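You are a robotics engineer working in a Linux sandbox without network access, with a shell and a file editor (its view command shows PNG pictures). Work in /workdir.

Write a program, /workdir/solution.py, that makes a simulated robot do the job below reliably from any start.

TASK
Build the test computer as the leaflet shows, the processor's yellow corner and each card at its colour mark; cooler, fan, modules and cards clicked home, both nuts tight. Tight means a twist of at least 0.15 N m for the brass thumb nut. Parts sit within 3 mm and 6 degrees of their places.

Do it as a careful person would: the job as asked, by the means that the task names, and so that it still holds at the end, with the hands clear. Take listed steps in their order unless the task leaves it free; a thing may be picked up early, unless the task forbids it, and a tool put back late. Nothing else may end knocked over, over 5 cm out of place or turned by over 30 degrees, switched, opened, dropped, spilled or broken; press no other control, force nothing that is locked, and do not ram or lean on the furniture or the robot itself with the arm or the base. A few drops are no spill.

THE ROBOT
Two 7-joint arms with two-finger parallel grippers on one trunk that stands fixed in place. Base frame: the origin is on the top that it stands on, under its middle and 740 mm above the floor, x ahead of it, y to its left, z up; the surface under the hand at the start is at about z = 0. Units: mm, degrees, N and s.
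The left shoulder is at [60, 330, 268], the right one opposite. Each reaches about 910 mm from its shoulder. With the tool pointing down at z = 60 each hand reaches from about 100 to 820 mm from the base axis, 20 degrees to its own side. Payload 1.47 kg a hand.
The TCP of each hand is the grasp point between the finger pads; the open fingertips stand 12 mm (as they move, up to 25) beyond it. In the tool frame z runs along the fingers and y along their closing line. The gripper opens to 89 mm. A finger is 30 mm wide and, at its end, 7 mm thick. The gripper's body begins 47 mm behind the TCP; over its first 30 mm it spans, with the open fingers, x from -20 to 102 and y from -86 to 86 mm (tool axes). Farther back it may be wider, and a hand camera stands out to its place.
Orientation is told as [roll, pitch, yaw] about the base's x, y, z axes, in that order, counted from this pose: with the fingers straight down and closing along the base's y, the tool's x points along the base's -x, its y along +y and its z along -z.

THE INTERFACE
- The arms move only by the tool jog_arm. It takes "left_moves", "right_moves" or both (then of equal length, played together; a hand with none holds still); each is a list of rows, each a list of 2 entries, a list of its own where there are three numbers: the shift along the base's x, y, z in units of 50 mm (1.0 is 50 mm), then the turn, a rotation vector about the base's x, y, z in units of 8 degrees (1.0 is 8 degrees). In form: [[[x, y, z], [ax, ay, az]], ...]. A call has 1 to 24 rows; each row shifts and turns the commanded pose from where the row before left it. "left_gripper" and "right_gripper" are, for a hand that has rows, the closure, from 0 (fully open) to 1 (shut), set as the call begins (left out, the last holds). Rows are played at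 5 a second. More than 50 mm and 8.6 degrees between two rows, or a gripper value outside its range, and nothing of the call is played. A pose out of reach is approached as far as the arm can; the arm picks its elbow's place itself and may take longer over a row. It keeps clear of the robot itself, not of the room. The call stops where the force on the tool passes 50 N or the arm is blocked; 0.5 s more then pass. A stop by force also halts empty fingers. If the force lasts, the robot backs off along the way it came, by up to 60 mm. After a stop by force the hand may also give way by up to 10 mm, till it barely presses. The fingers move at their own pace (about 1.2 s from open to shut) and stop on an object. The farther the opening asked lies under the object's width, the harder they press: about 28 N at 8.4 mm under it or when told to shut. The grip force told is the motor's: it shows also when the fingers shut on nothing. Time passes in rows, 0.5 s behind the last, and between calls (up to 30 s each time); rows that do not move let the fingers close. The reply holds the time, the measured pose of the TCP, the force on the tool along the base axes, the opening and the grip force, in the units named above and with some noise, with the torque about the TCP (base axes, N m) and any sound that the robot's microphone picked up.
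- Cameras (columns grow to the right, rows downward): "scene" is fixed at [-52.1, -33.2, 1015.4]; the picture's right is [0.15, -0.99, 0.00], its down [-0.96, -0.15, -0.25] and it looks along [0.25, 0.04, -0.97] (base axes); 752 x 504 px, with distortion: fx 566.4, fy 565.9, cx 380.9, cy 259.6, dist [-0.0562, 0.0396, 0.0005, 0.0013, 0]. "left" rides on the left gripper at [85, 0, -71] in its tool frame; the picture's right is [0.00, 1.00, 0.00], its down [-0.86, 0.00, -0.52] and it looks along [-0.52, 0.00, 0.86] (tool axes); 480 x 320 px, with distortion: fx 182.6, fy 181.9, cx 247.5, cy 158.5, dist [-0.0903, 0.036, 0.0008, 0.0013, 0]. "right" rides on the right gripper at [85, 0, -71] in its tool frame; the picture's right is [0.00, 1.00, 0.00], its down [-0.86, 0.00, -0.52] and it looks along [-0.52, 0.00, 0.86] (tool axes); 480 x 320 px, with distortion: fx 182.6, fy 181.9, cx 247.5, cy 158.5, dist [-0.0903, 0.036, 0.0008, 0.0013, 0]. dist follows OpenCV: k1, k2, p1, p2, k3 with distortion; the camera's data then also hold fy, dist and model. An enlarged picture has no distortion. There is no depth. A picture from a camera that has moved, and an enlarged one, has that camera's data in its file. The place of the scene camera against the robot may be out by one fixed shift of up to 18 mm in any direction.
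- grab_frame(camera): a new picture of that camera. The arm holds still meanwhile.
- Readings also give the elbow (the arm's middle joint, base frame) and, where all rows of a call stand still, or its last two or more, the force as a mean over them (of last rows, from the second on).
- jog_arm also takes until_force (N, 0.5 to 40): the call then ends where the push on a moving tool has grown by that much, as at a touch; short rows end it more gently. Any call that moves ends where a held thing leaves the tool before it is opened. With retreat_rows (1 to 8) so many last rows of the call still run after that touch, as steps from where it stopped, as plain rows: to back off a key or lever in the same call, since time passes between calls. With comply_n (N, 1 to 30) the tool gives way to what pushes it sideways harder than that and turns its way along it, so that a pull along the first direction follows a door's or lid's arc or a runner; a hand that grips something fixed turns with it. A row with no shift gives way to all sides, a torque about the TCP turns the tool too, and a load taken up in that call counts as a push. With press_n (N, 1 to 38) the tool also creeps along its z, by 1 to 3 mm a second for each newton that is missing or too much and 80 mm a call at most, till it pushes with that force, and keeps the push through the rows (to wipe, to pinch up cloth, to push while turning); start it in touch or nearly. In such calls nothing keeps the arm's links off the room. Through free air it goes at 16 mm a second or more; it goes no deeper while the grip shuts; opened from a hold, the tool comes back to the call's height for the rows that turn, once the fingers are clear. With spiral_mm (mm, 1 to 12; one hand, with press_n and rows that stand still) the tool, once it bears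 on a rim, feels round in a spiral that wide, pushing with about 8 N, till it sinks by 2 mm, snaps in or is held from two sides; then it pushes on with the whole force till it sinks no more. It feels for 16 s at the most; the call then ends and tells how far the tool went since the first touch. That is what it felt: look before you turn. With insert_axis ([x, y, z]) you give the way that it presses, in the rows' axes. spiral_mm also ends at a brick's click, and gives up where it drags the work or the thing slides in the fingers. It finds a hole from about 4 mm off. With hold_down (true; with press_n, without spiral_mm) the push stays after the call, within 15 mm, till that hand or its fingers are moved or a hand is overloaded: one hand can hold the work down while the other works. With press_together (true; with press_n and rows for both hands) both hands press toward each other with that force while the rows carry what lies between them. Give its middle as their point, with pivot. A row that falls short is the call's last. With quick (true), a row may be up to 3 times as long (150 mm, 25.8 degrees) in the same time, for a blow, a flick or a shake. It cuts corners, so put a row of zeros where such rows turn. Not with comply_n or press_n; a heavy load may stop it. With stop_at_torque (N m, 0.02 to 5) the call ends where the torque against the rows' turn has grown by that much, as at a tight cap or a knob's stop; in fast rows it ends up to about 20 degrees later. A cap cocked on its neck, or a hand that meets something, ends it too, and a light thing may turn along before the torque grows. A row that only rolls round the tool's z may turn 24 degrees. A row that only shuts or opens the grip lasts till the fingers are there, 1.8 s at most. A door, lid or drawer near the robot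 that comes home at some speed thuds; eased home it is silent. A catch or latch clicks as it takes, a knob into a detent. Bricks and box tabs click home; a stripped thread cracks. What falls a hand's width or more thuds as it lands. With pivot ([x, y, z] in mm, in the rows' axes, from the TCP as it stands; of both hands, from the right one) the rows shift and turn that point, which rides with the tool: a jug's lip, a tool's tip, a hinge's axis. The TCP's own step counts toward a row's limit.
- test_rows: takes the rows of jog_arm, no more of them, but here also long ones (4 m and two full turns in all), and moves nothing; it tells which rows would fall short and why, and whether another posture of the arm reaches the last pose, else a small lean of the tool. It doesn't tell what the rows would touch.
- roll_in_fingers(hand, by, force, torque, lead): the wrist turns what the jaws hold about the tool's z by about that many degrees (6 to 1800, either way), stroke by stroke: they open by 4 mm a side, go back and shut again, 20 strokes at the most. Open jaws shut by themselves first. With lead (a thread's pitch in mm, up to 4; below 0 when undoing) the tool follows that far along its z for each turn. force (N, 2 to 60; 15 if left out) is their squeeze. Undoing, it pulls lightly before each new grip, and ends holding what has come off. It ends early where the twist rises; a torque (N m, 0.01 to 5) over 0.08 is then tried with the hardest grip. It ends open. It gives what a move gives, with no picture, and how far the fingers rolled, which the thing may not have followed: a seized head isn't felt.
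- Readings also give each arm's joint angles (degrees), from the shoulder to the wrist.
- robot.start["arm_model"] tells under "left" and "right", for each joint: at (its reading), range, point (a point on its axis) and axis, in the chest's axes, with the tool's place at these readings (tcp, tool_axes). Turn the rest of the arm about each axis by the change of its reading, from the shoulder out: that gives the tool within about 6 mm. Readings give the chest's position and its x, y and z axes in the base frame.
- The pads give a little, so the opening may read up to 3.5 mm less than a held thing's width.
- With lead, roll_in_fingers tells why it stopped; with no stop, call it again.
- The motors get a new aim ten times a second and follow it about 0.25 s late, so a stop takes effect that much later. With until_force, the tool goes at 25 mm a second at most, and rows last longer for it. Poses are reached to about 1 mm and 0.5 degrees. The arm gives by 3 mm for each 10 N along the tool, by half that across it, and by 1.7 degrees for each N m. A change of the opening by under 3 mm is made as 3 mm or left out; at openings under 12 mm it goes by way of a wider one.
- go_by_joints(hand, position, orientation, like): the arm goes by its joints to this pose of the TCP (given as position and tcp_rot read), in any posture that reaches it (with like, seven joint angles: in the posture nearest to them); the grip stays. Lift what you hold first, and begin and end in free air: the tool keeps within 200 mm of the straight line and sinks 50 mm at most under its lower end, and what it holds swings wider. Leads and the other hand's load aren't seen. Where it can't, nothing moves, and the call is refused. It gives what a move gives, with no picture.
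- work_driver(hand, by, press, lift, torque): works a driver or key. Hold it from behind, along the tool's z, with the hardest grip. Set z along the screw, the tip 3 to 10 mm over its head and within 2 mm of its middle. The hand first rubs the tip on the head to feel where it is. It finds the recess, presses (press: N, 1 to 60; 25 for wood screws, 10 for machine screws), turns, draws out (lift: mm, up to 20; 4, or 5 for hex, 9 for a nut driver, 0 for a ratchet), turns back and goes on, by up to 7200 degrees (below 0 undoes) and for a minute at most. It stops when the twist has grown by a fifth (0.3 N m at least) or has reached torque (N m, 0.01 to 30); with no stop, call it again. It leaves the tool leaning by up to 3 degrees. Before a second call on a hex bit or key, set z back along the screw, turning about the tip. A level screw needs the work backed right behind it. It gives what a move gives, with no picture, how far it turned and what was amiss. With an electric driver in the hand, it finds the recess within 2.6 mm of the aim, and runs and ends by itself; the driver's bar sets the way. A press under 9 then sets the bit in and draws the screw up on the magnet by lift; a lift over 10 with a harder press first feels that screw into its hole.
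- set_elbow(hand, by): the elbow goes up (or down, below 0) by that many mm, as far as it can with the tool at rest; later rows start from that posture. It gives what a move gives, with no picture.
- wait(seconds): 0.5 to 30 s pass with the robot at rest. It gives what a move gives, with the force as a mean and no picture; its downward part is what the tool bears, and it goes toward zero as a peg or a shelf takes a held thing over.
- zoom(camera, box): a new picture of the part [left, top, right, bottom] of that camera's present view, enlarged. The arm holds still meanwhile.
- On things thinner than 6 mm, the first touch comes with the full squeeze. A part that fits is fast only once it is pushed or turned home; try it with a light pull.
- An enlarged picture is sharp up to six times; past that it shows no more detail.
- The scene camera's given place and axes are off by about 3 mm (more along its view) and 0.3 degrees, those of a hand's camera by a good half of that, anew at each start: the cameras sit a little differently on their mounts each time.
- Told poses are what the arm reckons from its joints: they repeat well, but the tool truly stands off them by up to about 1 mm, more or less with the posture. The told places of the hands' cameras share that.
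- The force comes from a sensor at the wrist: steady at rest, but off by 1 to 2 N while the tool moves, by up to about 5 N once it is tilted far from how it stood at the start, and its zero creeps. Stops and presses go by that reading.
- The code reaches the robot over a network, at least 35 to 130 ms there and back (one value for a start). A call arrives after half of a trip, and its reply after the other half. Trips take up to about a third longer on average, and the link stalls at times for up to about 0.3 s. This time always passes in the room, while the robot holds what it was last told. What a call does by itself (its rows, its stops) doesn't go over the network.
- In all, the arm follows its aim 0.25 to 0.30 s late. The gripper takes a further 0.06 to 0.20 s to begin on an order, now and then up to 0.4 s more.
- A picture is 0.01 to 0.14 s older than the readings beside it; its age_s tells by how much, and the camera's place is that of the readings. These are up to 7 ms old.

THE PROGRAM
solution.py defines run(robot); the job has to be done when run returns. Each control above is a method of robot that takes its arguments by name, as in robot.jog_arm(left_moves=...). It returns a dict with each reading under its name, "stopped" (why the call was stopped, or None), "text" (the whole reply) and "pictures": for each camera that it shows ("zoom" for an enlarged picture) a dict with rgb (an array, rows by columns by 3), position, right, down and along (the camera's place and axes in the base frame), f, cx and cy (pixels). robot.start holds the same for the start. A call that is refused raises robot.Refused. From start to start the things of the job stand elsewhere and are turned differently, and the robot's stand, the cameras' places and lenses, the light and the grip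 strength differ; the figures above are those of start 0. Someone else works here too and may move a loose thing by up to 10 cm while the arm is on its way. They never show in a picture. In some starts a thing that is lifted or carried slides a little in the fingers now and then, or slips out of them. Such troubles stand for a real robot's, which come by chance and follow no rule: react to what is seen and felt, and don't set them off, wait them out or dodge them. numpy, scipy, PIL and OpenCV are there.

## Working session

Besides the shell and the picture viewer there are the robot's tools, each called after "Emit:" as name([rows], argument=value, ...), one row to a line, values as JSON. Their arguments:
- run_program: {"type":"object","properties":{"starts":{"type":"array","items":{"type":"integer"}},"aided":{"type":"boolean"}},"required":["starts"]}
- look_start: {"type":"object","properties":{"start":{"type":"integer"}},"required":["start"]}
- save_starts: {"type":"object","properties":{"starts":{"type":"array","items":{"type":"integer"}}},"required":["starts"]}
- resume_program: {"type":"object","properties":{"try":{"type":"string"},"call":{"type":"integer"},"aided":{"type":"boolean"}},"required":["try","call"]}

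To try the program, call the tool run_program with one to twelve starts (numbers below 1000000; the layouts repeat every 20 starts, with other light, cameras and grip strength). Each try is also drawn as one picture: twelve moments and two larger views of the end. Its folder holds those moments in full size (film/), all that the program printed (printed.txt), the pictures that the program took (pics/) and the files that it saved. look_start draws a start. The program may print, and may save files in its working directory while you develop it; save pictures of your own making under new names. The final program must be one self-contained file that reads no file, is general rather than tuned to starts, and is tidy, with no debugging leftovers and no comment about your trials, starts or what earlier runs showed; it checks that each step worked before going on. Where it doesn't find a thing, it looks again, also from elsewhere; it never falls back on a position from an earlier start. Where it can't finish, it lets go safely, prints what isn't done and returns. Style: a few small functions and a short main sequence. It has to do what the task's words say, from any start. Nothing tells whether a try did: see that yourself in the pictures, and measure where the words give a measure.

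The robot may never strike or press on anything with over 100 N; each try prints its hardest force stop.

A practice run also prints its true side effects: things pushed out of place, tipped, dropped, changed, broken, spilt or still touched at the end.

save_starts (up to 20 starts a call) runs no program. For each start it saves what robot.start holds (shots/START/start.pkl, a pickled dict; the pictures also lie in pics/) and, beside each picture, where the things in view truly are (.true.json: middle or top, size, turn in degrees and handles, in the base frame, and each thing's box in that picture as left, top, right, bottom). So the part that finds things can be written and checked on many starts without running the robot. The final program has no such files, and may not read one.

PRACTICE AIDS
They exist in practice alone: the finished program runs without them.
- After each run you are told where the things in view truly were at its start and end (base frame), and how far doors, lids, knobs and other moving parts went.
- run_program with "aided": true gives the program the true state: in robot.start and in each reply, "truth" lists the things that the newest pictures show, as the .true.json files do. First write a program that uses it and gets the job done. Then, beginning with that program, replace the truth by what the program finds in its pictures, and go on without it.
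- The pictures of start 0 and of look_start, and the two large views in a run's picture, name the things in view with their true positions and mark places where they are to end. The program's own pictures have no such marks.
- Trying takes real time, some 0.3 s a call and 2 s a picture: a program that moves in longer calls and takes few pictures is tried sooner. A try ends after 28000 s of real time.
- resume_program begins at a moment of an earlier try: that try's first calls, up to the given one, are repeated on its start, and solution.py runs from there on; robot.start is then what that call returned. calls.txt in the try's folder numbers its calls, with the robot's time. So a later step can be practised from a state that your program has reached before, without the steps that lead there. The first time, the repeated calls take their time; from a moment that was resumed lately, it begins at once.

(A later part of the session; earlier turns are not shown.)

```bash
cd /workdir && cat src/d_* src/e_*
```

```text
# ---------------------------------------------------------------- seeing

def facing(edges, sight):
    """For edges seen along these lines: whether the left face shows, and whether the edge stands out."""
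    along, left, right = ((edges[:, k:k + 3] * sight).sum(1) for k in (3, 6, 9))
    grazed = (np.abs(along) > 0.97) | (right == 0) & (left < 0.2)
    return left > 1e-6, ((left > 1e-6) != (right > 1e-6)) & ~grazed


class View:
    """An enlarged picture with its camera, and the hand that hides part of it."""

    def __init__(self, picture, camera, hand):
        self.rgb = picture['rgb'].astype(np.float32)
        self.f, self.centre = picture['f'], np.array([picture['cx'], picture['cy']])
        self.camera, self.eye, self.hand = camera, camera[:3, 3], hand

    def move(self, change):
        self.camera = change @ self.camera
        self.eye = self.camera[:3, 3]

    def project(self, points):
        local = (points - self.eye) @ self.camera[:3, :3]
        return local[..., :2] / np.maximum(local[..., 2:], 1) * self.f + self.centre

    def ground(self, spots, height):
        """Where the rays through these spots of the picture come down to this height."""
        rays = (spots - self.centre) / self.f @ self.camera[:3, :2].T + self.camera[:3, 2]
        return self.eye + rays * (height - self.eye[2]) / np.minimum(rays[..., 2:], -0.01)

    def cover(self, solids, margin):
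        """A mask of the solids in the picture, grown by so many pixels."""
        mask = np.zeros(self.rgb.shape[:2], np.uint8)
        for pose, boxes in solids:
            for row in boxes:
                corners = apply(pose, skin([row], 1e4))
                if ((corners - self.eye) @ self.camera[:3, 2]).min() > 20:
                    cv2.fillConvexPoly(mask, cv2.convexHull(np.rint(self.project(corners)).astype(np.int32)), 1)
        grow = cv2.dilate if margin > 0 else cv2.erode
        return grow(mask, np.ones((3, 3)), iterations=abs(margin)) > 0

    def colours(self, points):
        u, v = np.rint(self.project(points)).astype(int).clip(0, np.array(self.rgb.shape[1::-1]) - 1).T
        return self.rgb[v, u]

    def shows(self, points, solids):
        spots = self.project(points)
        shown = ((spots > 3) & (spots < np.array(self.rgb.shape[1::-1]) - 4)).all(1)
        shown[shown] = ~hidden_by(solids + self.hand, self.eye, points[shown])
        return shown

    def edges(self, shape, pose, solids):
        """The shape's edges that show here: their points, their normals in the picture, and their signs."""
        points = apply(pose, shape.edges[:, :3])
        sight = unit(apply(inv(pose), self.eye) - shape.edges[:, :3])
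        left, keep = facing(shape.edges, sight)
        keep[keep] = self.shows(points[keep], solids + [(pose, shape.boxes)])
        rows, points = shape.edges[keep], points[keep]
        along = unit(self.project(points + rows[:, 3:6] @ pose[:3, :3].T * 0.1) - self.project(points))
        return rows[:, :3], along[:, ::-1] * (1, -1), rows[:, 12] * np.where(left[keep], 1, -1)

    def nearest_edges(self, spots, normals, signs, reach):
        """For each spot, how far along its normal the picture has a matching edge, and whether it has one."""
        steps = np.arange(-np.ceil(reach) - 3, np.ceil(reach) + 3.1, 0.5)
        sideways = normals[:, None, None, ::-1] * (1, -1) * np.arange(-2, 3)[:, None]
        grid = (spots[:, None, None] + normals[:, None, None] * steps[:, None, None] + sideways).astype(np.float32)
        strips = cv2.remap(self.rgb, grid.reshape(len(spots), -1, 2), None, cv2.INTER_LINEAR,
                           borderMode=cv2.BORDER_REPLICATE).reshape(*grid.shape[:3], 3)
        slopes = 2 * gaussian_filter1d(strips, 1.5, axis=1, order=1)
        slope = slopes.mean(2)
        strength = np.linalg.norm(slope, axis=2) * (slope.sum(2) * signs[:, None] >= 0)
        ragged = np.linalg.norm(slopes.std(2), axis=2)
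        peaks = (strength >= np.roll(strength, 1, 1)) & (strength > np.roll(strength, -1, 1))
        peaks &= (np.abs(steps) <= reach + 0.25) & (strength > FAINT) & (strength > 2 * ragged)
        best = (peaks * np.sqrt(strength) * np.exp(-(steps / reach) ** 2)).argmax(1).clip(1, len(steps) - 2)
        rows = np.arange(len(spots))
        before, at, after = (strength[rows, best + k] for k in (-1, 0, 1))
        return steps[best] + 0.25 * (before - after) / np.minimum(before - 2 * at + after, -1e-6), peaks[rows, best]


FAINT = 3.0
SURE = 0.4    # the share of a thing's edges that must show where it is taken to be
Match = namedtuple('Match', 'pose share least')    # least: the share among those that run in the worst direction
TURNS = np.concatenate([(Rotation.from_euler('z', yaw, degrees=True) * Rotation.create_group('O')).as_matrix()
                        for yaw in range(0, 90, 9)] + [Rotation.random(2500, random_state=0).as_matrix()])


def edge_maps(rgb):
    """Four layers that tell, whatever the contrast, which way the picture's edges run and which side is brighter."""
    smooth = cv2.GaussianBlur(rgb, (0, 0), 0.7)
    gx, gy = cv2.Sobel(smooth, -1, 1, 0) / 8, cv2.Sobel(smooth, -1, 0, 1) / 8
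    xx, xy, yy = (gx * gx).sum(2), (gx * gy).sum(2), (gy * gy).sum(2)
    scale = 2 * cv2.GaussianBlur(xx + yy, (0, 0), 1.6) + FAINT ** 2
    root = np.sqrt(3 * scale)
    return np.dstack([(xx - yy) / scale, 2 * xy / scale, gx.sum(2) / root, gy.sum(2) / root])


def edge_weights(normals, signs):
    """What each of those layers should hold at edges with these normals."""
    x, y = normals.T
    return np.c_[np.c_[x * x - y * y, 2 * x * y] * (signs == 0)[:, None], normals * signs[:, None]].astype(np.float32)


def placed(poses, points):
    return points @ poses[:, :3, :3].transpose(0, 2, 1) + poses[:, None, :3, 3]


class Guess:
    """A pose and how far it may be out: shifts along and turns about the axes of a pivot."""

    def __init__(self, pose, pivot, doubt):
        self.pose, self.pivot, self.doubt = pose, pivot, np.array(doubt, float)

    def changed(self, changes):
        moves = np.tile(np.eye(4), (len(changes), 1, 1))
        moves[:, :3, :3] = Rotation.from_rotvec(changes[:, 3:], degrees=True).as_matrix()
        moves[:, :3, 3] = changes[:, :3]
        return self.pivot @ moves @ (inv(self.pivot) @ self.pose)


def search(shape, views, guess, solids):
    """The change of the guess that lays the shape's edges best on the pictures' edges."""
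    doubt, cues = guess.doubt, []
    for view in views:
        points, normals, signs = view.edges(shape, guess.pose, solids)
        some = random.permutation(len(points))[:160]
        pixels = view.f / np.linalg.norm(apply(guess.pose, shape.middle) - view.eye)
        cues.append((view, edge_maps(view.rgb), points[some], edge_weights(normals, signs)[some], pixels))
    leaders, count = np.zeros((1, 6)), max(sum(len(cue[2]) for cue in cues), 1)
    for spread in (1, 0.45, 0.2, 0.1, 0.05):
        changes = np.r_[leaders, random.choice(leaders, 2500) + random.normal(size=(2500, 6)) * doubt * spread]
        poses, scores = guess.changed(changes), np.zeros(len(changes))
        for view, maps, points, weights, pixels in cues:
            blur = max(0.5, 0.2 * spread * doubt[:3].max() * pixels)
            u, v = np.rint(view.project(placed(poses, points))).astype(int).T
            layers = cv2.GaussianBlur(maps, (0, 0), blur)[v.clip(0, len(maps) - 1), u.clip(0, maps.shape[1] - 1)]
            scores += np.einsum('pnk,pk->n', layers, weights) * np.hypot(1, blur / 1.3) / count
        order = np.argsort(0.008 * ((changes / doubt) ** 2).sum(1) - scores)
        leaders = changes[order[:round(10 + 50 * spread)]]
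    return leaders[0]


def polish(shape, views, guess, solids, change):
    """Draws the shape's edges onto the nearest ones in the pictures; tells what it found."""
    stiffness = guess.doubt ** -2
    for reach in (3, 2, 1.5, 1.5):
        poses = guess.changed(change + np.r_[np.zeros((1, 6)), 0.01 * np.eye(6)])
        slopes, misses, seen = np.zeros((0, 6)), np.zeros(0), np.zeros(0, bool)
        for view in views:
            points, normals, signs = view.edges(shape, poses[0], solids)
            if len(points):
                spots = view.project(placed(poses, points))
                miss, found = view.nearest_edges(spots[0], normals, signs, reach)
                slopes = np.r_[slopes, ((spots[1:] - spots[0]) * normals).sum(2).T / 0.01]
                misses, seen = np.r_[misses, miss], np.r_[seen, found]
        step = np.zeros(6)
        for _ in range(5):
            weighted = slopes.T * seen / (1 + ((misses - slopes @ step) / (0.3 * reach)) ** 2) / (1 + len(seen) / 40)
            step = np.linalg.solve(weighted @ slopes + np.diag(stiffness), weighted @ misses - stiffness * change)
        change = change + step
    seen &= np.abs(misses - slopes @ step) < 1
    shifts = slopes[:, :2]
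    least = eigh(shifts[seen].T @ shifts[seen], shifts.T @ shifts + 10 * np.eye(2), eigvals_only=True)[0]
    return Match(guess.changed(change[None])[0], seen.sum() / max(len(seen), 25), least)


def fit(shape, views, guess, solids):
    starts = np.zeros(6), search(shape, views, guess, solids)
    return max((polish(shape, views, guess, solids, start) for start in starts), key=lambda match: match.share)


def contrast(view, shape, pose):
    """How little the colours within the shape's outline have in common with those round it, from 0 to 1."""
    logs = np.log(view.rgb + 30)
    colours = np.dstack([logs.mean(2) * 0.75 - 3.4, np.diff(logs)])
    hull = cv2.convexHull(np.rint(view.project(apply(pose, shape.hull))).astype(np.int32))
    outside = cv2.fillConvexPoly(np.ones(logs.shape[:2], np.uint8), hull, 0)
    away = cv2.distanceTransform(outside, cv2.DIST_L2, 3)
    regions = view.cover([(pose, shape.boxes)], -1), (away > 1.5) & (away < 2.5 + 0.1 * np.sqrt((outside == 0).sum()))
    counts = [np.histogramdd(colours[region], 24, [(-0.9, 0.9)] * 3)[0] / max(region.sum(), 1) for region in regions]
    return 1 - np.minimum(*(gaussian_filter(count, 0.6) for count in counts)).sum()


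def coarse_maps(view, blur):
    """The directions of the picture's edges, at a scale of so many pixels, with little regard to soft shadows."""
    logs = 180 * np.log(view.rgb + 30)
    maps = sum(edge_maps(cv2.GaussianBlur(picture, (0, 0), blur / 3) - 0.7 * cv2.GaussianBlur(picture, (0, 0), 3 * blur))
               for picture in (view.rgb, logs - logs.mean(2, keepdims=True)))
    return cv2.GaussianBlur(maps[..., :2], (0, 0), 0.8 * blur)


def likely_poses(shape, view, place, reach, bed):
    """For standing, leaning, lying and overturned, the poses near the place and on the bed that suit the picture best."""
    pixels = view.f / np.linalg.norm(place - view.eye)
    blur = max(shape.radius * pixels / 16, 1)
    maps, steps = coarse_maps(view, blur), np.arange(-reach * pixels, reach * pixels, 1.5 * blur)
    shifts = np.stack(np.meshgrid(steps, steps), -1).reshape(-1, 2)
    edges, found = random.permutation(shape.edges)[:300], []
    for turn in TURNS:
        middle = view.ground(view.project(place), bed - ((shape.skin - shape.middle) @ turn[2]).min())
        rows = edges[facing(edges, unit((view.eye - middle) @ turn + shape.middle - edges[:, :3]))[1]]
        points = (rows[:, :3] - shape.middle) @ turn.T + middle
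        spots = view.project(points)
        x, y = unit(view.project(points + rows[:, 3:6] @ turn.T * 0.1) - spots).T
        ways = np.c_[y * y - x * x, -2 * x * y]
        ways /= 1 + ways @ ways.mean(0, keepdims=True).T    # rare directions count for more
        layers = cv2.remap(maps, (spots + shifts[:, None]).astype(np.float32), None, cv2.INTER_NEAREST)
        scores = layers.reshape(len(shifts), -1) @ ways.ravel() / np.sqrt((ways ** 2).sum() + 10)
        found.append((scores.max(), view.ground(view.project(middle) + shifts[scores.argmax()], middle[2]), turn))
    found.sort(key=by_worth, reverse=True)
    for low, high in itertools.pairwise((0, 5, 30, 75, 105, 175, 181)):
        taken = []
        for _, middle, turn in found:
            axes = turn[:, 2] if shape is NUT else turn
            if low <= tilt_of(turn) < high and len(taken) < 4 and all(np.abs(axes - old).max() > 0.3 for old in taken):
                taken.append(axes)
                pose = frame(middle - turn @ shape.middle)
                pose[:3, :3] = turn
                yield pose


# ---------------------------------------------------------------- moving

CEILING = 128    # nothing on the table but the leaflet reaches this height
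OPEN = 89
TOO_TIGHT = -4   # the least margin that an arm can work with
TABLE = (np.eye(4), box((-300, 900), (-900, 900), (-100, 0))[None])
LOW_AIR = (np.eye(4), box((-300, 900), (-900, 900), (-100, CEILING))[None])
STILL = [[0, 0, 0], [0, 0, 0]]


def camera_of(picture):
    camera = frame(picture['position'])
    camera[:3, :3] = np.c_[picture['right'], picture['down'], picture['along']]
    return camera


def above(tool, part=None, place=None):
    """The tool's pose, raised till it, and a part at this place in it, hang clear of everything."""
    points = np.r_[skin(hand_boxes(18), 200), apply(place, part.shape.skin) if part else np.zeros((0, 3))]
    return raised(tool, max(CEILING + 15 - apply(tool, points)[:, 2].min(), 0))


class Arm:
    def __init__(self, robot, side, room):
        self.robot, self.side, self.room = robot, side, room
        self.chain, self.sounds, self.refused = Chain(robot.start, side), '', []
        self.read(robot.start)
        self.pose[:3, :3] = self.chain.tcp[:3, :3]
        self.aim, self.lens = self.pose, robot.start['pictures'][side]
        self.told_mount = self.mount = inv(self.pose) @ camera_of(self.lens)

    def read(self, reply):
        self.reply, self.gap = reply, reply[self.side + '_finger_gap']
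        self.sounds += ''.join(line for line in reply['text'].splitlines() if line.startswith('heard'))
        self.joints = np.array(reply[self.side + '_joint angles'])
        self.force = np.array(reply[self.side + '_contact_force'])
        turn = Rotation.from_euler('xyz', reply[self.side + '_tcp_rot'], degrees=True)
        self.pose = frame(reply[self.side + '_position'], turn.as_rotvec(degrees=True)) @ DOWN

    def call(self, control, **arguments):
        self.read(getattr(self.robot, control)(**arguments))
        return self.reply['stopped']

    def play(self, rows, gap=None, **options):
        if gap is not None:
            options[self.side + '_gripper'] = float(np.clip(1 - gap / OPEN, 0, 1))
        return self.call('jog_arm', **{self.side + '_moves': rows}, **options)

    def jog(self, goal, pace=30, **options):
        """Goes straight to the goal, pace mm to a row; tells why it stopped, if it did."""
        shift, turn = goal[:3, 3] - self.aim[:3, 3], turn_between(self.aim, goal)
        count = int(np.clip(max(np.linalg.norm(shift) / pace, np.linalg.norm(turn) / 6) + 1, 1, 22))
        stopped = self.play([[list(shift / count / 50), list(turn / count / 8)]] * count + [STILL] * 2, **options)
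        self.aim = self.pose if stopped else goal
        return stopped

    def glide(self, goal, pace=30, within=1.2, **options):
        """Goes straight to the goal, and corrects till the hand is within so many mm of it."""
        for _ in range(5):
            if self.jog(goal, pace, **options):
                raise Trouble(f'the {self.side} hand met something')
            miss = np.linalg.norm(self.pose[:3, 3] - goal[:3, 3])
            if miss < within and np.linalg.norm(turn_between(self.pose, goal)) < 0.5:
                return
            self.aim = self.pose
        if miss > within + 1.5:
            raise Trouble(f'the {self.side} hand was held up')

    def touch(self, goal, force=4):
        """Goes slowly toward the goal till something pushes back; tells how far above the goal it ended."""
        self.jog(goal, 2, until_force=force)
        return self.pose[2, 3] - goal[2, 3]

    def yield_through(self, rows, **options):
        """Plays rows in which the hand gives way to what it touches."""
        stopped = self.play(rows, **options)
        self.aim = self.pose
        return stopped

    def feel_round(self):
        """Presses lightly and feels round in a spiral till what the hand holds sinks in."""
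        self.yield_through([STILL] * 4, press_n=10, spiral_mm=4, insert_axis=[0, 0, -1])

    def relax(self):
        """Takes away the push that a pressing call has left."""
        self.yield_through([STILL] * 6, press_n=1, comply_n=1, insert_axis=[0, 0, -1])

    def twist(self, angle, **options):
        """Turns the hand clockwise with what it grips; tells whether the torque stopped it almost at once."""
        start, count = self.pose, int(angle / 6)
        stopped = self.yield_through([[[0, 0, 0], [0, 0, -angle / count / 8]]] * count, comply_n=1.5, **options)
        return 'torque' in (stopped or '') and np.linalg.norm(turn_between(start, self.pose)) < 20

    def rise(self):
        """Goes straight up, gently at first, till the fingers and what they hold are clear of everything."""
        top = above(self.aim, self.load(), self.load() and self.load().place)
        if top[2, 3] > self.aim[2, 3] + 5:
            self.jog(backed(self.aim, min(20, top[2, 3] - self.aim[2, 3])), 6)
            self.glide(frame(self.aim[:3, 3] * (1, 1, 0) - top[:3, 3] * (1, 1, 0)) @ top, within=3)

    def grip(self, gap):
        self.play([STILL] * int(4 + abs(gap - self.gap) / 12), gap)

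    def bear_down(self, force, floor, rock=0):
        """Pushes down, ever harder up to this force, till a click is heard or the hand is at the floor.

        The hand rocks by so many mm along its x. The push slants toward the shoulder, since the loaded arm bends
        away from it, and gives way to what pushes it sideways. It ends early if the hand skids. The push stays.
        """
        start, unloaded, push = self.pose[:3, 3], self.force, np.zeros(3)
        inward = unit((self.chain.points[0] - start) * (1, 1, 0))
        swing = np.diff(np.sin(np.linspace(0, 2 * np.pi, 9)))[:, None] * rock * unit(self.pose[:3, 0] * (1, 1, 0))
        while push[2] < force and self.pose[2, 3] > floor and not self.clicked():
            shift = 3 * (0.4 * inward - UP) + 0.35 * push * (1, 1, 0)
            stopped = self.play([[list(row / 50), [0, 0, 0]] for row in shift / 8 + swing] + [STILL] * 2)
            self.aim, push = self.pose if stopped else frame(shift) @ self.aim, self.force - unloaded
            if stopped or np.linalg.norm((self.pose[:3, 3] - start)[:2]) > 4:
                return

    def ease(self):
        """Takes the strain off the hand where it stands."""
        self.jog(self.pose, 3)

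    def clicked(self):
        return max(self.sounds.rfind('snap'), self.sounds.rfind('click')) > self.sounds.rfind('pop')

    def load(self):
        return next((thing for thing in self.room.things if thing.base is self), None)

    def margins(self, joints, solids):
        """How much room each posture leaves the arm, in mm beyond what it needs."""
        chain, other = self.chain, self.room.other(self)
        balls, links = chain.balls(joints), (chain.owner > 0) & (chain.owner < 6)
        shunned = chain.owner < (6 if other.load() and not other.load().ready else 7)    # hands may meet to pass a part
        return np.min([chain.own_clearance(balls) - 15, 3 * (chain.slack(joints) - 4),
                       ball_gaps(balls, chain.radii, other.chain.balls(other.joints[None])[:, shunned], chain.radii[shunned]) - 15,
                       (balls[..., 1] - chain.radii).min(1) - self.room.wall,
                       (distance_to(solids, balls[:, links]) - chain.radii[links]).min(1) - 10,
                       *(3 * np.abs(joints - posture)[:, :6].max(1) - 45 for posture in self.refused)], 0)

    def follow(self, joints, poses):
        """Where these postures end as the hand goes through the poses, and their least margins on the way."""
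        margins, solids = np.full(len(joints), 35.), [TABLE, STAND, self.room.leaflet] + self.room.solids()[:1]
        for pose in poses:
            joints, reached = self.chain.solve(pose, joints, 10)
            bent = np.minimum(joints[:, 3] - 35, joints[:, 5] - 15)
            margins = np.min([margins, self.margins(joints, solids), 2 * bent, np.where(reached, 35, -1e3)], 0)
        return joints, margins

    def posture_for(self, poses):
        """The posture at the first pose from which the hand best goes through the others, and its margin."""
        joints = self.chain.postures(poses[-1])
        if not len(joints):
            return None, -1e3
        joints, margins = self.follow(joints, poses[::-1])
        best = (margins - 0.04 * np.abs(joints[:, 2]) - 0.01 * np.abs(joints - self.joints).sum(1)).argmax()
        return joints[best], margins[best]

    def route(self, posture):
        """Postures on the way to this one, between which the joints can turn evenly without touching anything."""
        load, solids = self.load(), [LOW_AIR, self.room.leaflet]
        points = skin(hand_boxes(self.gap), 60)
        if load:
            points = np.r_[points, apply(load.place, skin(load.shape.boxes, 60))]

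        def room_along(*stops):
            path = np.concatenate([np.linspace(a, b, int(np.abs(b - a).max() / 6) + 2) for a, b in zip(stops, stops[1:])])
            room = np.minimum(self.margins(path, solids), distance_to(solids, placed(self.chain.tools(path), points)).min(1))
            return room.min() - min(room[0] - 2, room[-1] - 2, 8)

        if room_along(self.joints, posture) >= 0:
            return [posture]
        for spread in np.linspace(5, 45, 240):
            middle = np.linspace(self.joints, posture, 3 + (spread > 15))[1:-1]
            stops = middle + (0, -0.5 * spread, 0, -0.5 * spread, 0, 0, 0) + random.normal(size=middle.shape) * spread * 0.6
            if self.margins(stops, solids).min() > 8 and room_along(self.joints, *stops, posture) >= 0:
                return [*stops, posture]
        raise Trouble(f'the {self.side} arm has no free way')

    def travel(self, posture, goal):
        """Goes through the free air above the work to this posture, which has the hand at the goal."""
        stops, steps = [self.joints] + self.route(posture), []
        for a, b in zip(stops, stops[1:]):
            steps.extend(np.linspace(a, b, int((np.abs(b - a) / (60, 40, 60, 40, 60, 40, 150)).max()) + 2)[1:])
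        for like, pose in zip(steps, [*self.chain.tools(np.array(steps))[:-1], goal]):
            angles = Rotation.from_matrix((pose @ DOWN)[:3, :3]).as_euler('xyz', degrees=True)
            try:
                stopped = self.call('go_by_joints', hand=self.side, position=list(pose[:3, 3]), orientation=list(angles),
                                    like=list(like))
            except self.robot.Refused:
                self.refused.append(like)
                raise
            self.aim = self.pose if stopped else pose
            if stopped:
                raise Trouble(f'the {self.side} arm was stopped on its way')

    def go(self, goal):
        posture, margin = self.posture_for([goal])
        if margin < 0:
            raise Trouble(f'the {self.side} arm cannot get there')
        self.travel(posture, goal)

    def park(self):
        """Goes high over its side of the table, with the shoulder turned as far out of the way as the room allows."""
        place = upright(345, -350 * self.chain.mirror, 500, 180) @ DOWN
        if np.abs(self.aim - place).max() > 1e-6:
            joints, margins = self.follow(self.chain.postures(place), [place])
            self.travel(joints[(10 * np.minimum(margins, 0) - np.abs(joints[:, 0] - 65)).argmax()], place)

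    def look(self, point, span):
        """An enlarged picture that shows about span mm to either side of the point."""
        x, y, depth = apply(inv(self.pose @ self.mount), point)
        half = np.clip(self.lens['f'] * span / depth, 27, 159) * np.array([1.5, 1])
        bend = 1 - 0.06 * min((x * x + y * y) / depth ** 2, 1)
        middle = np.array([x, y]) / depth * bend * self.lens['f'] + (self.lens['cx'], self.lens['cy'])
        middle = np.clip(middle, half, (480, 320) - half)
        picture = self.robot.zoom(camera=self.side, box=[*(middle - half), *(middle + half)])['pictures']['zoom']
        self.pose = camera_of(picture) @ inv(self.told_mount)
        return View(picture, self.pose @ self.mount, [(self.pose, hand_boxes(self.gap))])

    def look_twice(self, point, *spans):
        """For each span, two views of the point from either side of where the hand is."""
        pairs = [[self.aim @ frame((0, aside, 0)) for aside in pair] for pair in ((-25, 25), (-40, 0), (40, 0))]
        views = []
        for pose in max(pairs, key=lambda pair: min(self.follow(self.joints[None], pair)[1][0], 10)):
            self.glide(pose, within=3)
            views.append([self.look(point, span) for span in spans])
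        return list(zip(*views))

    def calibrate(self):
        """Finds the camera's true place on the hand from its view of the open fingers."""
        views = [self.look(apply(self.pose, (0, y, 0)), 22) for y in (-47, 47)]
        for view in views:
            view.hand = []
        seen, share, _ = fit(FINGERS, views, Guess(self.pose, self.pose, (2, 2, 2, 0.2, 0.02, 0.2)), [])
        if share > 0.7:
            self.mount = inv(seen) @ self.pose @ self.mount
```

```bash
cd /workdir && cat src/f_* src/g_*
```

```text
# ---------------------------------------------------------------- the things of the job

NOWHERE = upright(0, 0, -2000)
STROKE = 120    # how far the wrist turns a nut at a time


class Thing:
    """A thing with its place on what carries it: another thing, a hand, or None for the room."""

    def __init__(self, name, shape, base=None, place=NOWHERE):
        self.name, self.shape, self.base, self.place = name, shape, base, place

    @property
    def pose(self):
        return self.place if self.base is None else self.base.pose @ self.place

    @property
    def middle(self):
        return apply(self.pose, self.shape.middle)

    @property
    def found(self):
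        return self.pose[2, 3] > -1000

    def set(self, pose, base):
        self.base, self.place = base, pose if base is None else inv(base.pose) @ pose


def is_edgewise(grip):
    """Whether the fingers close on a part's top and bottom."""
    return abs(grip[2, 1]) > 0.8


@dataclass
class Kind:
    shape: Shape
    width: float        # between the fingers
    tips: tuple         # heights on the part for the fingertips, the firmest first
    grip_yaws: tuple
    pitch: int          # how far the hand may lean about its closing line
    seat_yaws: tuple    # the turns in which it fits
    entry: float        # from first touching its seat to home
    force: float = 0    # the most that it may take to click home

    def __post_init__(self):
        self.is_board = self.width < 4
        self.core = self.shape.skin[:, 2].min() / 2 * UP if self.is_board else self.shape.middle

    def width_in(self, grip):
        return -2 * self.core[2] if is_edgewise(grip) else self.width

    def opening_for(self, grip):
        return self.width_in(grip) + (17 if self.shape is CARD and not is_edgewise(grip) else 10)

    def grips(self):
        """The tool's poses in which the part can be fitted, each after its worth."""
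        pitches, asides = range(-self.pitch, self.pitch + 1, 10), (0, -15, 15) if self.is_board else (0,)
        for tips, yaw, pitch, aside in itertools.product(self.tips, self.grip_yaws, pitches, asides):
            pads = upright(0, aside, tips + 13 * abs(np.sin(np.radians(pitch))), yaw) @ DOWN @ frame(turn=(0, pitch, 0))
            worth = 80 - 0.5 * abs(pitch) - 20 * self.tips.index(tips) - abs(aside)
            yield worth, pads @ frame((0, 0, -fingertip(self.width)))


KINDS = {'processor': Kind(PROCESSOR, 45, (-2.5, -0.5), (0, 180), 0, (0,), 6),
         'cooler': Kind(COOLER, 52, (3, 12), (0, 180), 20, (0, 180), 9, 30),
         'fan': Kind(FAN, 50, (1.5, 5), (0, 90, 180, 270), 20, (0, 90, 180, 270), 7.5, 30),
         'regulator': Kind(REGULATOR, 1.6, (-13, -9), (90, 270), 30, (0,), 7, 22),
         'memory module': Kind(MEMORY, 3.6, (-22, -17), (90, 270), 40, (-90, 90), 6, 22),
         'card': Kind(CARD, 1.6, (-16, -11), (90, 270), 30, (0,), 9, 22),
         'clamp bar': Kind(BAR, 14, (1,), (0, 180), 20, (0, 180), 19.5),
         'nut': Kind(NUT, 24, (1, 5.5), range(0, 360, 30), 0, range(0, 360, 30), 12)}


class Part(Thing):
    def __init__(self, kind, seat, holder=None, home=NOWHERE):
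        super().__init__(kind, KINDS[kind].shape, holder, home)
        self.kind, self.seat, self.done, self.last_seen = KINDS[kind], seat, False, None
        self.ready, self.failed = False, []    # whether it can be fitted as it is held; grips that came to nothing

    @property
    def foot(self):
        return upright(0, 0, self.shape.skin[:, 2].min() + 3)

    @property
    def bed(self):
        return apply(self.pose, self.shape.hull)[:, 2].min()

    @property
    def gripped_pose(self):
        """Its pose once the fingers have shut on it: a board that leans in its slot stands up."""
        foot, rights = self.pose @ self.foot, self.kind.is_board and tilt_of(self.pose) < 7
        return upright(*foot[:3, 3], yaw_of(foot)) @ inv(self.foot) if rights else self.pose

    def lose(self):
        self.last_seen = self.middle if self.found else self.last_seen
        self.set(NOWHERE, None)


class Room:
    def __init__(self, robot):
        self.robot, self.chassis = robot, Thing('chassis', CHASSIS)
        chips, cards = self.holders = Thing('chip holder', CHIP_HOLDER), Thing('card holder', CARD_HOLDER)
        self.parts = [
            Part('processor', (*SOCKET, 24), chips, upright(-60, -10, 20)),
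            Part('cooler', (*SOCKET, 28.5), chips, upright(-45, 62, 21)),
            Part('fan', (*SOCKET, 58.3), chips, upright(12, -10, 14)),
            Part('regulator', (*REGULATOR_SLOT, 59), chips, upright(70, 58, 54)),
            *(Part('memory module', (*slot, 48), chips, upright(-35, y, 43.3, -90))
              for slot, y in zip(MEMORY_SLOTS, (-66, -98))),
            *(Part('card', seat, cards, upright(x, -8.5, 84.3)) for seat, x in zip(CARD_SEATS, (-75, -30, 15))),
            Part('clamp bar', (*np.mean(STUDS, 0), 98.2), cards, upright(70, -3, 19, 90)),
            *(Part('nut', (*stud, 106)) for stud in STUDS)]
        self.things = [self.chassis, *self.holders, *self.parts]
        self.arms = [Arm(robot, side, self) for side in ('right', 'left')]
        self.marks, self.before = {}, {}    # the card seat for each colour; each hand's last wide view
        self.put_leaflet(420, 0)

    def put_leaflet(self, front, yaw):
        self.leaflet = upright(front, 0, 0, yaw) @ frame(turn=(0, 26, 0)), box((0, 200), (-330, 420), (0, 300))[None]

    @property
    def wall(self):
        """How far to the right the arms may go: the wall stands beyond the stand, and beyond all that is on the table."""
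        return min(-505, *(part.middle[1] - 45 for part in self.parts))

    def other(self, arm):
        return self.arms[arm is self.arms[0]]

    def solids(self, *without):
        return [(thing.pose, thing.shape.boxes) for thing in self.things if thing.found and thing not in without]

    def obstacles(self, *without):
        return self.solids(*without) + COLUMNS + [STAND, self.leaflet]

    def hand_room(self, tool, gap, part):
        """How far a hand that has come down to this pose keeps from everything but the part."""
        boxes, way = hand_boxes(gap), [backed(tool, distance) for distance in (0, 15, 30, 50)]
        points = np.concatenate([apply(pose, skin(boxes, 12)) for pose in way[::2]])
        others = np.concatenate([apply(thing.pose, thing.shape.skin) for thing in self.things if thing is not part])
        others = others[(np.linalg.norm(others - tool[:3, 3], axis=1) < 170) & (others[:, 2] > points[:, 2].min() - 8)]
        solids = near(self.solids(part) + [TABLE, STAND, self.leaflet], tool[:3, 3], 200)
        return min(distance_to(solids, points).min(), distance_to([(pose, boxes) for pose in way], others).min(initial=99))


def approach(room, arm, part, pose, grip, turns=()):
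    """How much room the arm has to hold the part at this pose, and to turn it so; and the posture to come from."""
    tool = pose @ grip
    way = [above(backed(tool, 50), part, inv(grip)), backed(tool, 50), tool]
    space = 5 + 10 * room.hand_room(tool, part.kind.width_in(grip) + 10, part)
    if space < 2 * TOO_TIGHT:
        return space, None
    posture, margin = arm.posture_for(way + [pose @ upright(0, 0, 0, turn) @ grip for turn in turns])
    return min(margin, space), posture


def best_seat(room, arm, part, grip):
    """The room that the arm has at the seat, the posture to come from, and the part's pose on the chassis."""
    best = -1e4, None, None
    for yaw in part.kind.seat_yaws:
        seat, turns = upright(*part.seat, yaw), (-STROKE / 2, -STROKE) if part.shape is NUT else ()
        margin, posture = approach(room, arm, part, room.chassis.pose @ seat, grip, turns)
        best = max(best, (margin, posture, seat), key=by_worth)
        if margin > 30:
            break
    return best


# ---------------------------------------------------------------- finding the things

MAP = np.dstack(np.mgrid[0:620:4, -600:600:4]).astype(float)    # places on the table
GREEN, BLUE = (100, 175), (185, 230)                            # hues
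BOARD_TURNS = [np.outer(range(-40, 41, 20), (0, 1, 0)), 180 * np.eye(3)] * 2    # a board looks much alike after these
LIKELY = 0.1                                                    # how surely a loose part must be recognised


def measure(room, thing, views, doubt, pivot=None):
    """Corrects the thing's pose from the views; tells whether it was there."""
    pivot = frame(thing.middle) if pivot is None else pivot
    match = fit(thing.shape, views, Guess(thing.pose, pivot, doubt), room.solids(thing))
    if match.share > SURE:
        thing.set(match.pose, thing.base)
    return match.share > SURE


def measure_waiting(room, part, views, doubt):
    """Measures a part that waits to be picked; a board may lean either way in its slot."""
    if part.base in room.arms:
        return measure(room, part, views, (doubt, 1, 1, 0.5, doubt + 1, doubt + 1), part.pose @ frame(part.kind.core))
    if part.kind.is_board and part.base:
        return measure(room, part, views, (doubt / 1.5, doubt / 1.5, 0.3, 0.2, 3, doubt / 3), part.pose @ part.foot)
    askew = 2 if len(views) > 1 and not part.base else 0.3
    return measure(room, part, views, (doubt, doubt, askew, askew / 2, askew / 2, doubt))


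def overlook(room):
    """Parks the arms and takes a wide view from each."""
    for thing in room.chassis, *room.holders:
        if thing.found:
            thing.place = upright(*thing.place[:2, 3], 0, yaw_of(thing.place))
    for arm in sorted(room.arms, key=lambda arm: arm.pose[1, 3] * arm.chain.mirror):
        arm.park()
    return {arm: arm.look((300, -170 * arm.chain.mirror, 0), 290) for arm in room.arms}


def nearest_first(room, point):
    return sorted(room.arms, key=lambda arm: np.linalg.norm(arm.pose[:3, 3] - point))


def balanced(view):
    """The view's picture without its colour cast, taking the table for grey."""
    return (view.rgb * 128 / np.median(view.rgb, (0, 1))).astype(np.float32)


def has_hue(rgb, hues):
    hue, saturation, _ = cv2.split(cv2.cvtColor(rgb, cv2.COLOR_RGB2HSV))
    return (hues[0] < hue) & (hue < hues[1]) & (saturation > 0.15)


def mapped(view, picture, height):
    """A picture of the view laid out on the map, as if all that it shows were at this height."""
    spots = view.project(np.dstack([MAP, np.full(MAP.shape[:2], height)])).astype(np.float32)
    return cv2.remap(picture.astype(np.float32), spots, None, cv2.INTER_LINEAR)


def rectangles(views, hues, plate, count):
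    """Poses in which a plate, given as a box, best covers what has these hues."""
    mask = np.max([mapped(view, has_hue(balanced(view), hues), plate[2] + plate[5]) for view in views], 0)
    around, scores = np.dstack(np.mgrid[-180:181:4, -180:181:4]), []
    for yaw in range(0, 180, 3):
        out = (np.abs(around @ upright(0, 0, 0, yaw)[:2, :2]) - plate[3:5]).max(2)
        scores.append(cv2.filter2D(mask, -1, 2. * (out < 0) - (out < 12), borderType=cv2.BORDER_CONSTANT))
    scores = np.array(scores)
    for _ in range(count):
        turn, *cell = np.unravel_index(scores.argmax(), scores.shape)
        scores[:, np.linalg.norm(MAP - MAP[*cell], axis=2) < 170] = 0
        for quarter in range(4):
            yield upright(*MAP[*cell], 0, 3 * turn + 90 * quarter) @ frame(-plate[:3] * (1, 1, 0))


def locate(room, thing, wide):
    """Finds the chassis or a holder, where it was or else by its colour."""
    def check(arm):
        view = arm.look(thing.pose[:3, 3], 170)
        seen = measure(room, thing, [view], (3, 3, 3, 0.1, 0.1, 1.5))
        thing.place = upright(*view.ground(view.project(thing.pose[:3, 3]), 0), yaw_of(thing.pose))
        return seen

    if thing.found and check(nearest_first(room, thing.middle)[0]):
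        return
    loaded = Shape(thing.shape.boxes, [thing.shape.edges] + [
        turned(part.shape.edges[::3], part.place) for part in room.parts if part.base is thing])
    plate = (GREEN, CHASSIS.boxes[1], 1) if thing is room.chassis else (BLUE, thing.shape.boxes[0], 2)
    matches = [fit(loaded, [wide[nearest_first(room, pose[:3, 3])[0]]], Guess(pose, pose, (6, 6, 3, 0.1, 0.1, 3)), [])
               for pose in rectangles(wide.values(), *plate)]
    thing.place = max(matches, key=lambda match: match.share).pose
    if not any(map(check, nearest_first(room, thing.middle))):
        thing.place = NOWHERE
        raise Trouble(f'the {thing.name} is not to be seen')


def sharp(view):
    """Where the view has clear edges."""
    smooth = np.log(cv2.GaussianBlur(balanced(view), (0, 0), 0.8) + 20)
    return cv2.morphologyEx(smooth, cv2.MORPH_GRADIENT, np.ones((3, 3))).max(2) > 0.2


def locate_leaflet(room, wide):
    """Takes the nearest long edge across the far side of the table for the leaflet's foot."""
    edges = np.max([mapped(view, sharp(view) & ~view.cover(room.solids(), 6), 0) for view in wide.values()], 0)
    points, lines = MAP[(edges > 0.3) & (MAP[..., 0] > 360)], [(600, 0, 0)]
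    for yaw in range(-10, 11):
        counts = np.bincount((points @ (1, np.tan(np.radians(yaw))) // 4).astype(int))
        lines += [(4 * k, yaw, counts[k]) for k in np.flatnonzero(counts > 45)[:3]]
    nearest = min(lines)[0]
    room.put_leaflet(*max((line for line in lines if line[0] < nearest + 30), key=lambda line: line[2] - line[0] / 2)[:2])


def main_colour(views, points, solids):
    """Which of red, green and blue (0, 1 or 2) the points show most."""
    colours = np.concatenate([view.colours(points[view.shows(points, solids)]) for view in views])
    if len(colours) < 3:
        raise Trouble('a colour is not to be seen')
    return np.median(colours - colours.mean(1, keepdims=True), 0).argmax()


def read_marks(room):
    middles = [apply(room.chassis.pose, (*mark.mean(0), 15.5)) for mark in MARKS]
    views = [arm.look(middles[1], 150) for arm in room.arms]
    for view in views:
        seen = fit(CHASSIS, [view], Guess(room.chassis.pose, room.chassis.pose, (3, 3, 0.3, 0.1, 0.1, 0.5)), [])
        view.move(room.chassis.pose @ inv(seen.pose))
    spread = np.c_[np.r_[circle(0, 0, 2), circle(0, 0, 4)], np.zeros(24)]
    marks = {main_colour(views, middle + spread, room.solids()): seat for middle, seat in zip(middles, CARD_SEATS)}
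    if len(marks) < 3:
        raise Trouble('the colour marks cannot be told apart')
    room.marks = marks


def changes(view, before):
    """Where the view differs from an earlier one from about the same place."""
    spots = np.dstack(np.meshgrid(*map(np.arange, view.rgb.shape[1::-1])))
    source = before.project(view.ground(spots, 15)).astype(np.float32)
    now, then = (np.log(cv2.GaussianBlur(rgb, (0, 0), 0.7) + 30) for rgb in (
        balanced(view), cv2.remap(balanced(before), source, None, cv2.INTER_LINEAR, borderMode=cv2.BORDER_REPLICATE)))
    return np.maximum(now - cv2.dilate(then, np.ones((3, 3))), cv2.erode(then, np.ones((3, 3))) - now).max(2) > 0.15


def unexplained(room, view, before):
    """Where the view shows something that is not accounted for."""
    odd = sharp(view) & ~view.cover(room.obstacles(), 3)
    for holder in room.holders:
        bare = view.cover([(holder.pose, holder.shape.boxes[:1])], -3) & ~view.cover(room.solids(holder), 5)
        odd |= bare & ~has_hue(cv2.GaussianBlur(balanced(view), (0, 0), 1), BLUE)
    if before:
        odd |= changes(view, before) & view.cover(room.solids(), 3)
    filled = cv2.morphologyEx(odd.astype(np.uint8), cv2.MORPH_CLOSE, np.ones((5, 5)))
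    return cv2.morphologyEx(filled, cv2.MORPH_OPEN, np.ones((5, 5)))


def suspects(room, view, before):
    """The places and radii of the things in the view that are not accounted for."""
    blobs = cv2.dilate(unexplained(room, view, before), np.ones((7, 7)))
    for contour in cv2.findContours(blobs, cv2.RETR_EXTERNAL, cv2.CHAIN_APPROX_SIMPLE)[0]:
        middle, radius = cv2.minEnclosingCircle(view.ground(contour[:, 0], 15)[:, :2].astype(np.float32))
        if -50 < middle[0] < 640 and abs(middle[1]) < 620:
            yield np.r_[middle, 15], radius - 6


def recognise(room, part, views, place):
    """How surely the part lies near the place, in any way, from 0 to 1; and its likeliest pose."""
    shape, solids, slack, eye = part.shape, room.solids(part), 1 + part.shape.radius / 15, views[0].eye
    twins = [other.middle for other in room.parts if other.shape is shape and other is not part]

    def refit(pose, views):
        pivot = frame(apply(pose, shape.middle) - eye) @ views[0].camera
        pose, share, least = fit(shape, views, Guess(pose, pivot, (slack, slack, 6, 7, 7, 7)), solids)
        sight = unit(apply(pose, shape.middle) - eye)
        alone = all(np.linalg.norm(np.cross(twin - eye, sight)) > 9 for twin in twins)
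        usual = 1 if tilt_of(pose) < 25 or shape is NUT else 0.85
        return alone * usual * (share + least) / 2 * np.mean([contrast(view, shape, pose) for view in views]) ** 2, pose

    poses = likely_poses(shape, views[0], place, 5 + 7 * slack, part.bed if part.found else 8)
    poses = [pose for _, pose in sorted((refit(pose, views[:1]) for pose in poses), key=by_worth)[-8:]]
    best = max((refit(pose, views) for pose in poses + [part.pose] * int(part.found)), key=by_worth)
    for turns in BOARD_TURNS if part.kind.is_board else ():
        poses = [best[1] @ frame(part.kind.core, turn) @ frame(-part.kind.core) for turn in turns]
        best = max(best, *(refit(pose, views) for pose in poses), key=by_worth)
    return best


def put_at_rest(room, part, pose, view, doubt=12):
    """Takes this for the loose part's pose: on what lies under it, and the right way round of those that look alike."""
    middle = apply(pose, part.shape.middle)
    if part.shape is BAR and tilt_of(pose) > 90:
        pose = pose @ frame((0, 0, 8), (180, 0, 0))
    if part.shape is REGULATOR and wrong_face(pose, view):
        pose = pose @ upright(0, 0, 0, 180)
    if tilt_of(pose) < 7:
        pose = upright(*middle, yaw_of(pose)) @ frame(-part.shape.middle)
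    points, away = apply(pose, part.shape.hull), unit(middle - view.eye)
    steps, solids = np.linspace(-doubt, doubt, 97), near(room.solids(part) + [TABLE], middle, part.shape.radius + 15)
    gaps = np.array([distance_to(solids, points + step * away).min() for step in steps])
    part.set(frame(steps[(np.abs(gaps) + 0.1 * np.abs(steps)).argmin()] * away) @ pose, None)
    if part.shape is NUT:
        part.place = part.pose @ upright(0, 0, 0, np.degrees(np.arctan2(pose[2, 1], pose[2, 0])))
    if part.shape is PROCESSOR and tilt_of(pose) < 60:
        part.place = part.pose @ upright(0, 0, 0, 90 * yellow_corner(part, view))


def wrong_face(pose, view):
    """Whether the regulator clearly shows its bare back where this pose has its row of components, or the reverse."""
    row, bare = (view.colours(apply(pose, np.linspace((0, -28, z), (0, 28, z))))[:, 0] for z in (-26, -7))
    facing_eye = unit(apply(inv(pose), view.eye))[0]
    return abs(facing_eye) > 0.5 and (facing_eye < 0) != (np.mean(row < 0.7 * bare) > 0.2)


def yellow_corner(part, view):
    """By how many quarter turns the processor's yellow corner is off the one where it is taken to be."""
    patch = np.c_[circle(-17.3, -17.3, 1.2), np.full(12, 2.6)]
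    corners = [view.colours(apply(part.pose @ upright(0, 0, 0, 90 * k), patch)) for k in range(4)]
    return np.argmax([np.median(colours[:, 1] - colours[:, 2]) for colours in corners])


def search_from(room, part, wide, before):
    """Looks closer at what these wide views show, the likeliest first; tells whether the part is there."""
    last, places = room.holders[0].middle if part.last_seen is None else part.last_seen, []
    for arm, view in wide.items():
        for place, radius in suspects(room, view, before.get(arm)):
            size = np.exp(-abs(np.log(max(radius, 1) / part.shape.radius)))
            far = np.linalg.norm(place - last) / 2 + np.linalg.norm(place - view.eye)
            if size > 0.35:
                places.append((far - 400 * size, min(1.5 * size, 1), arm, place))
    best = LIKELY, None, None
    for _, size, arm, place in sorted(places, key=by_worth)[:8]:
        view = arm.look(place, max(85, part.shape.radius + 25))
        worth, pose = recognise(room, part, [view], place)
        best = max(best, (worth * size, pose, view), key=by_worth)
        if best[0] > 0.35:
            break
    if best[2]:
        put_at_rest(room, part, *best[1:])
    return part.found


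def search_elsewhere(room, part):
    """Looks for the part from other places than where the arms are parked."""
    for arm, (x, y) in itertools.product(room.arms, ((300, 0), (380, -200), (380, 200), (480, -60))):
        try:
            arm.go(upright(x, y * arm.chain.mirror, 420, 180) @ DOWN)
        except Trouble:
            continue
        found = search_from(room, part, {arm: arm.look(arm.pose[:3, 3] * (0.85, 1, 0), 290)}, {})
        arm.park()
        if found:
            return
    raise Trouble('it is not to be seen')


def survey(room):
    """Finds the chassis, the holders, the leaflet and the parts that wait to be fitted."""
    for arm in room.arms:
        if arm.mount is arm.told_mount and arm.gap > OPEN - 1:
            arm.calibrate()
    wide = overlook(room)
    for thing in room.chassis, *room.holders:
        locate(room, thing, wide)
    locate_leaflet(room, wide)
    if not room.marks:
        read_marks(room)
    waiting = [part for part in room.parts if part.base not in (room.chassis, *room.arms)]
    for part in waiting:
        if not part.found or not any(is_there(room, arm, part) for arm in nearest_first(room, part.middle)):
            part.lose()
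    for part in sorted(waiting, key=lambda part: (part.shape is NUT, part.shape is COOLER)):
        if not part.found:
            search_from(room, part, wide, room.before)


def is_there(room, arm, part):
    view = arm.look(part.middle, max(85, part.shape.radius + 25))
    if not measure_waiting(room, part, [view], 3):
        return False
    if part.shape is PROCESSOR and yellow_corner(part, view):
        put_at_rest(room, part, part.pose, view)
    return True


def inspect(room, part):
    """Finds out from close by just how a loose part lies."""
    def choices():
        for arm, yaw, back in itertools.product(room.arms, range(0, 360, 45), (30, -40)):
            hover = upright(*part.middle[:2], 175 + part.shape.radius, yaw) @ DOWN @ frame((back, 0, 0))
            posture, margin = arm.posture_for([hover])
            yield margin + back / 10 - np.abs(hover - arm.pose)[:2].sum() / 100, arm, hover, posture

    worth, arm, hover, posture = max(choices(), key=by_worth)
    if worth < -20:
        raise Trouble('it is out of reach')
    arm.travel(posture, hover)
    arm.grip(OPEN)
    views, = arm.look_twice(part.middle, part.shape.radius + 30)
    worth, pose = recognise(room, part, views, part.middle)
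    if worth < LIKELY:
        raise Trouble('it is not where it was')
    put_at_rest(room, part, pose, views[0], 4)
```

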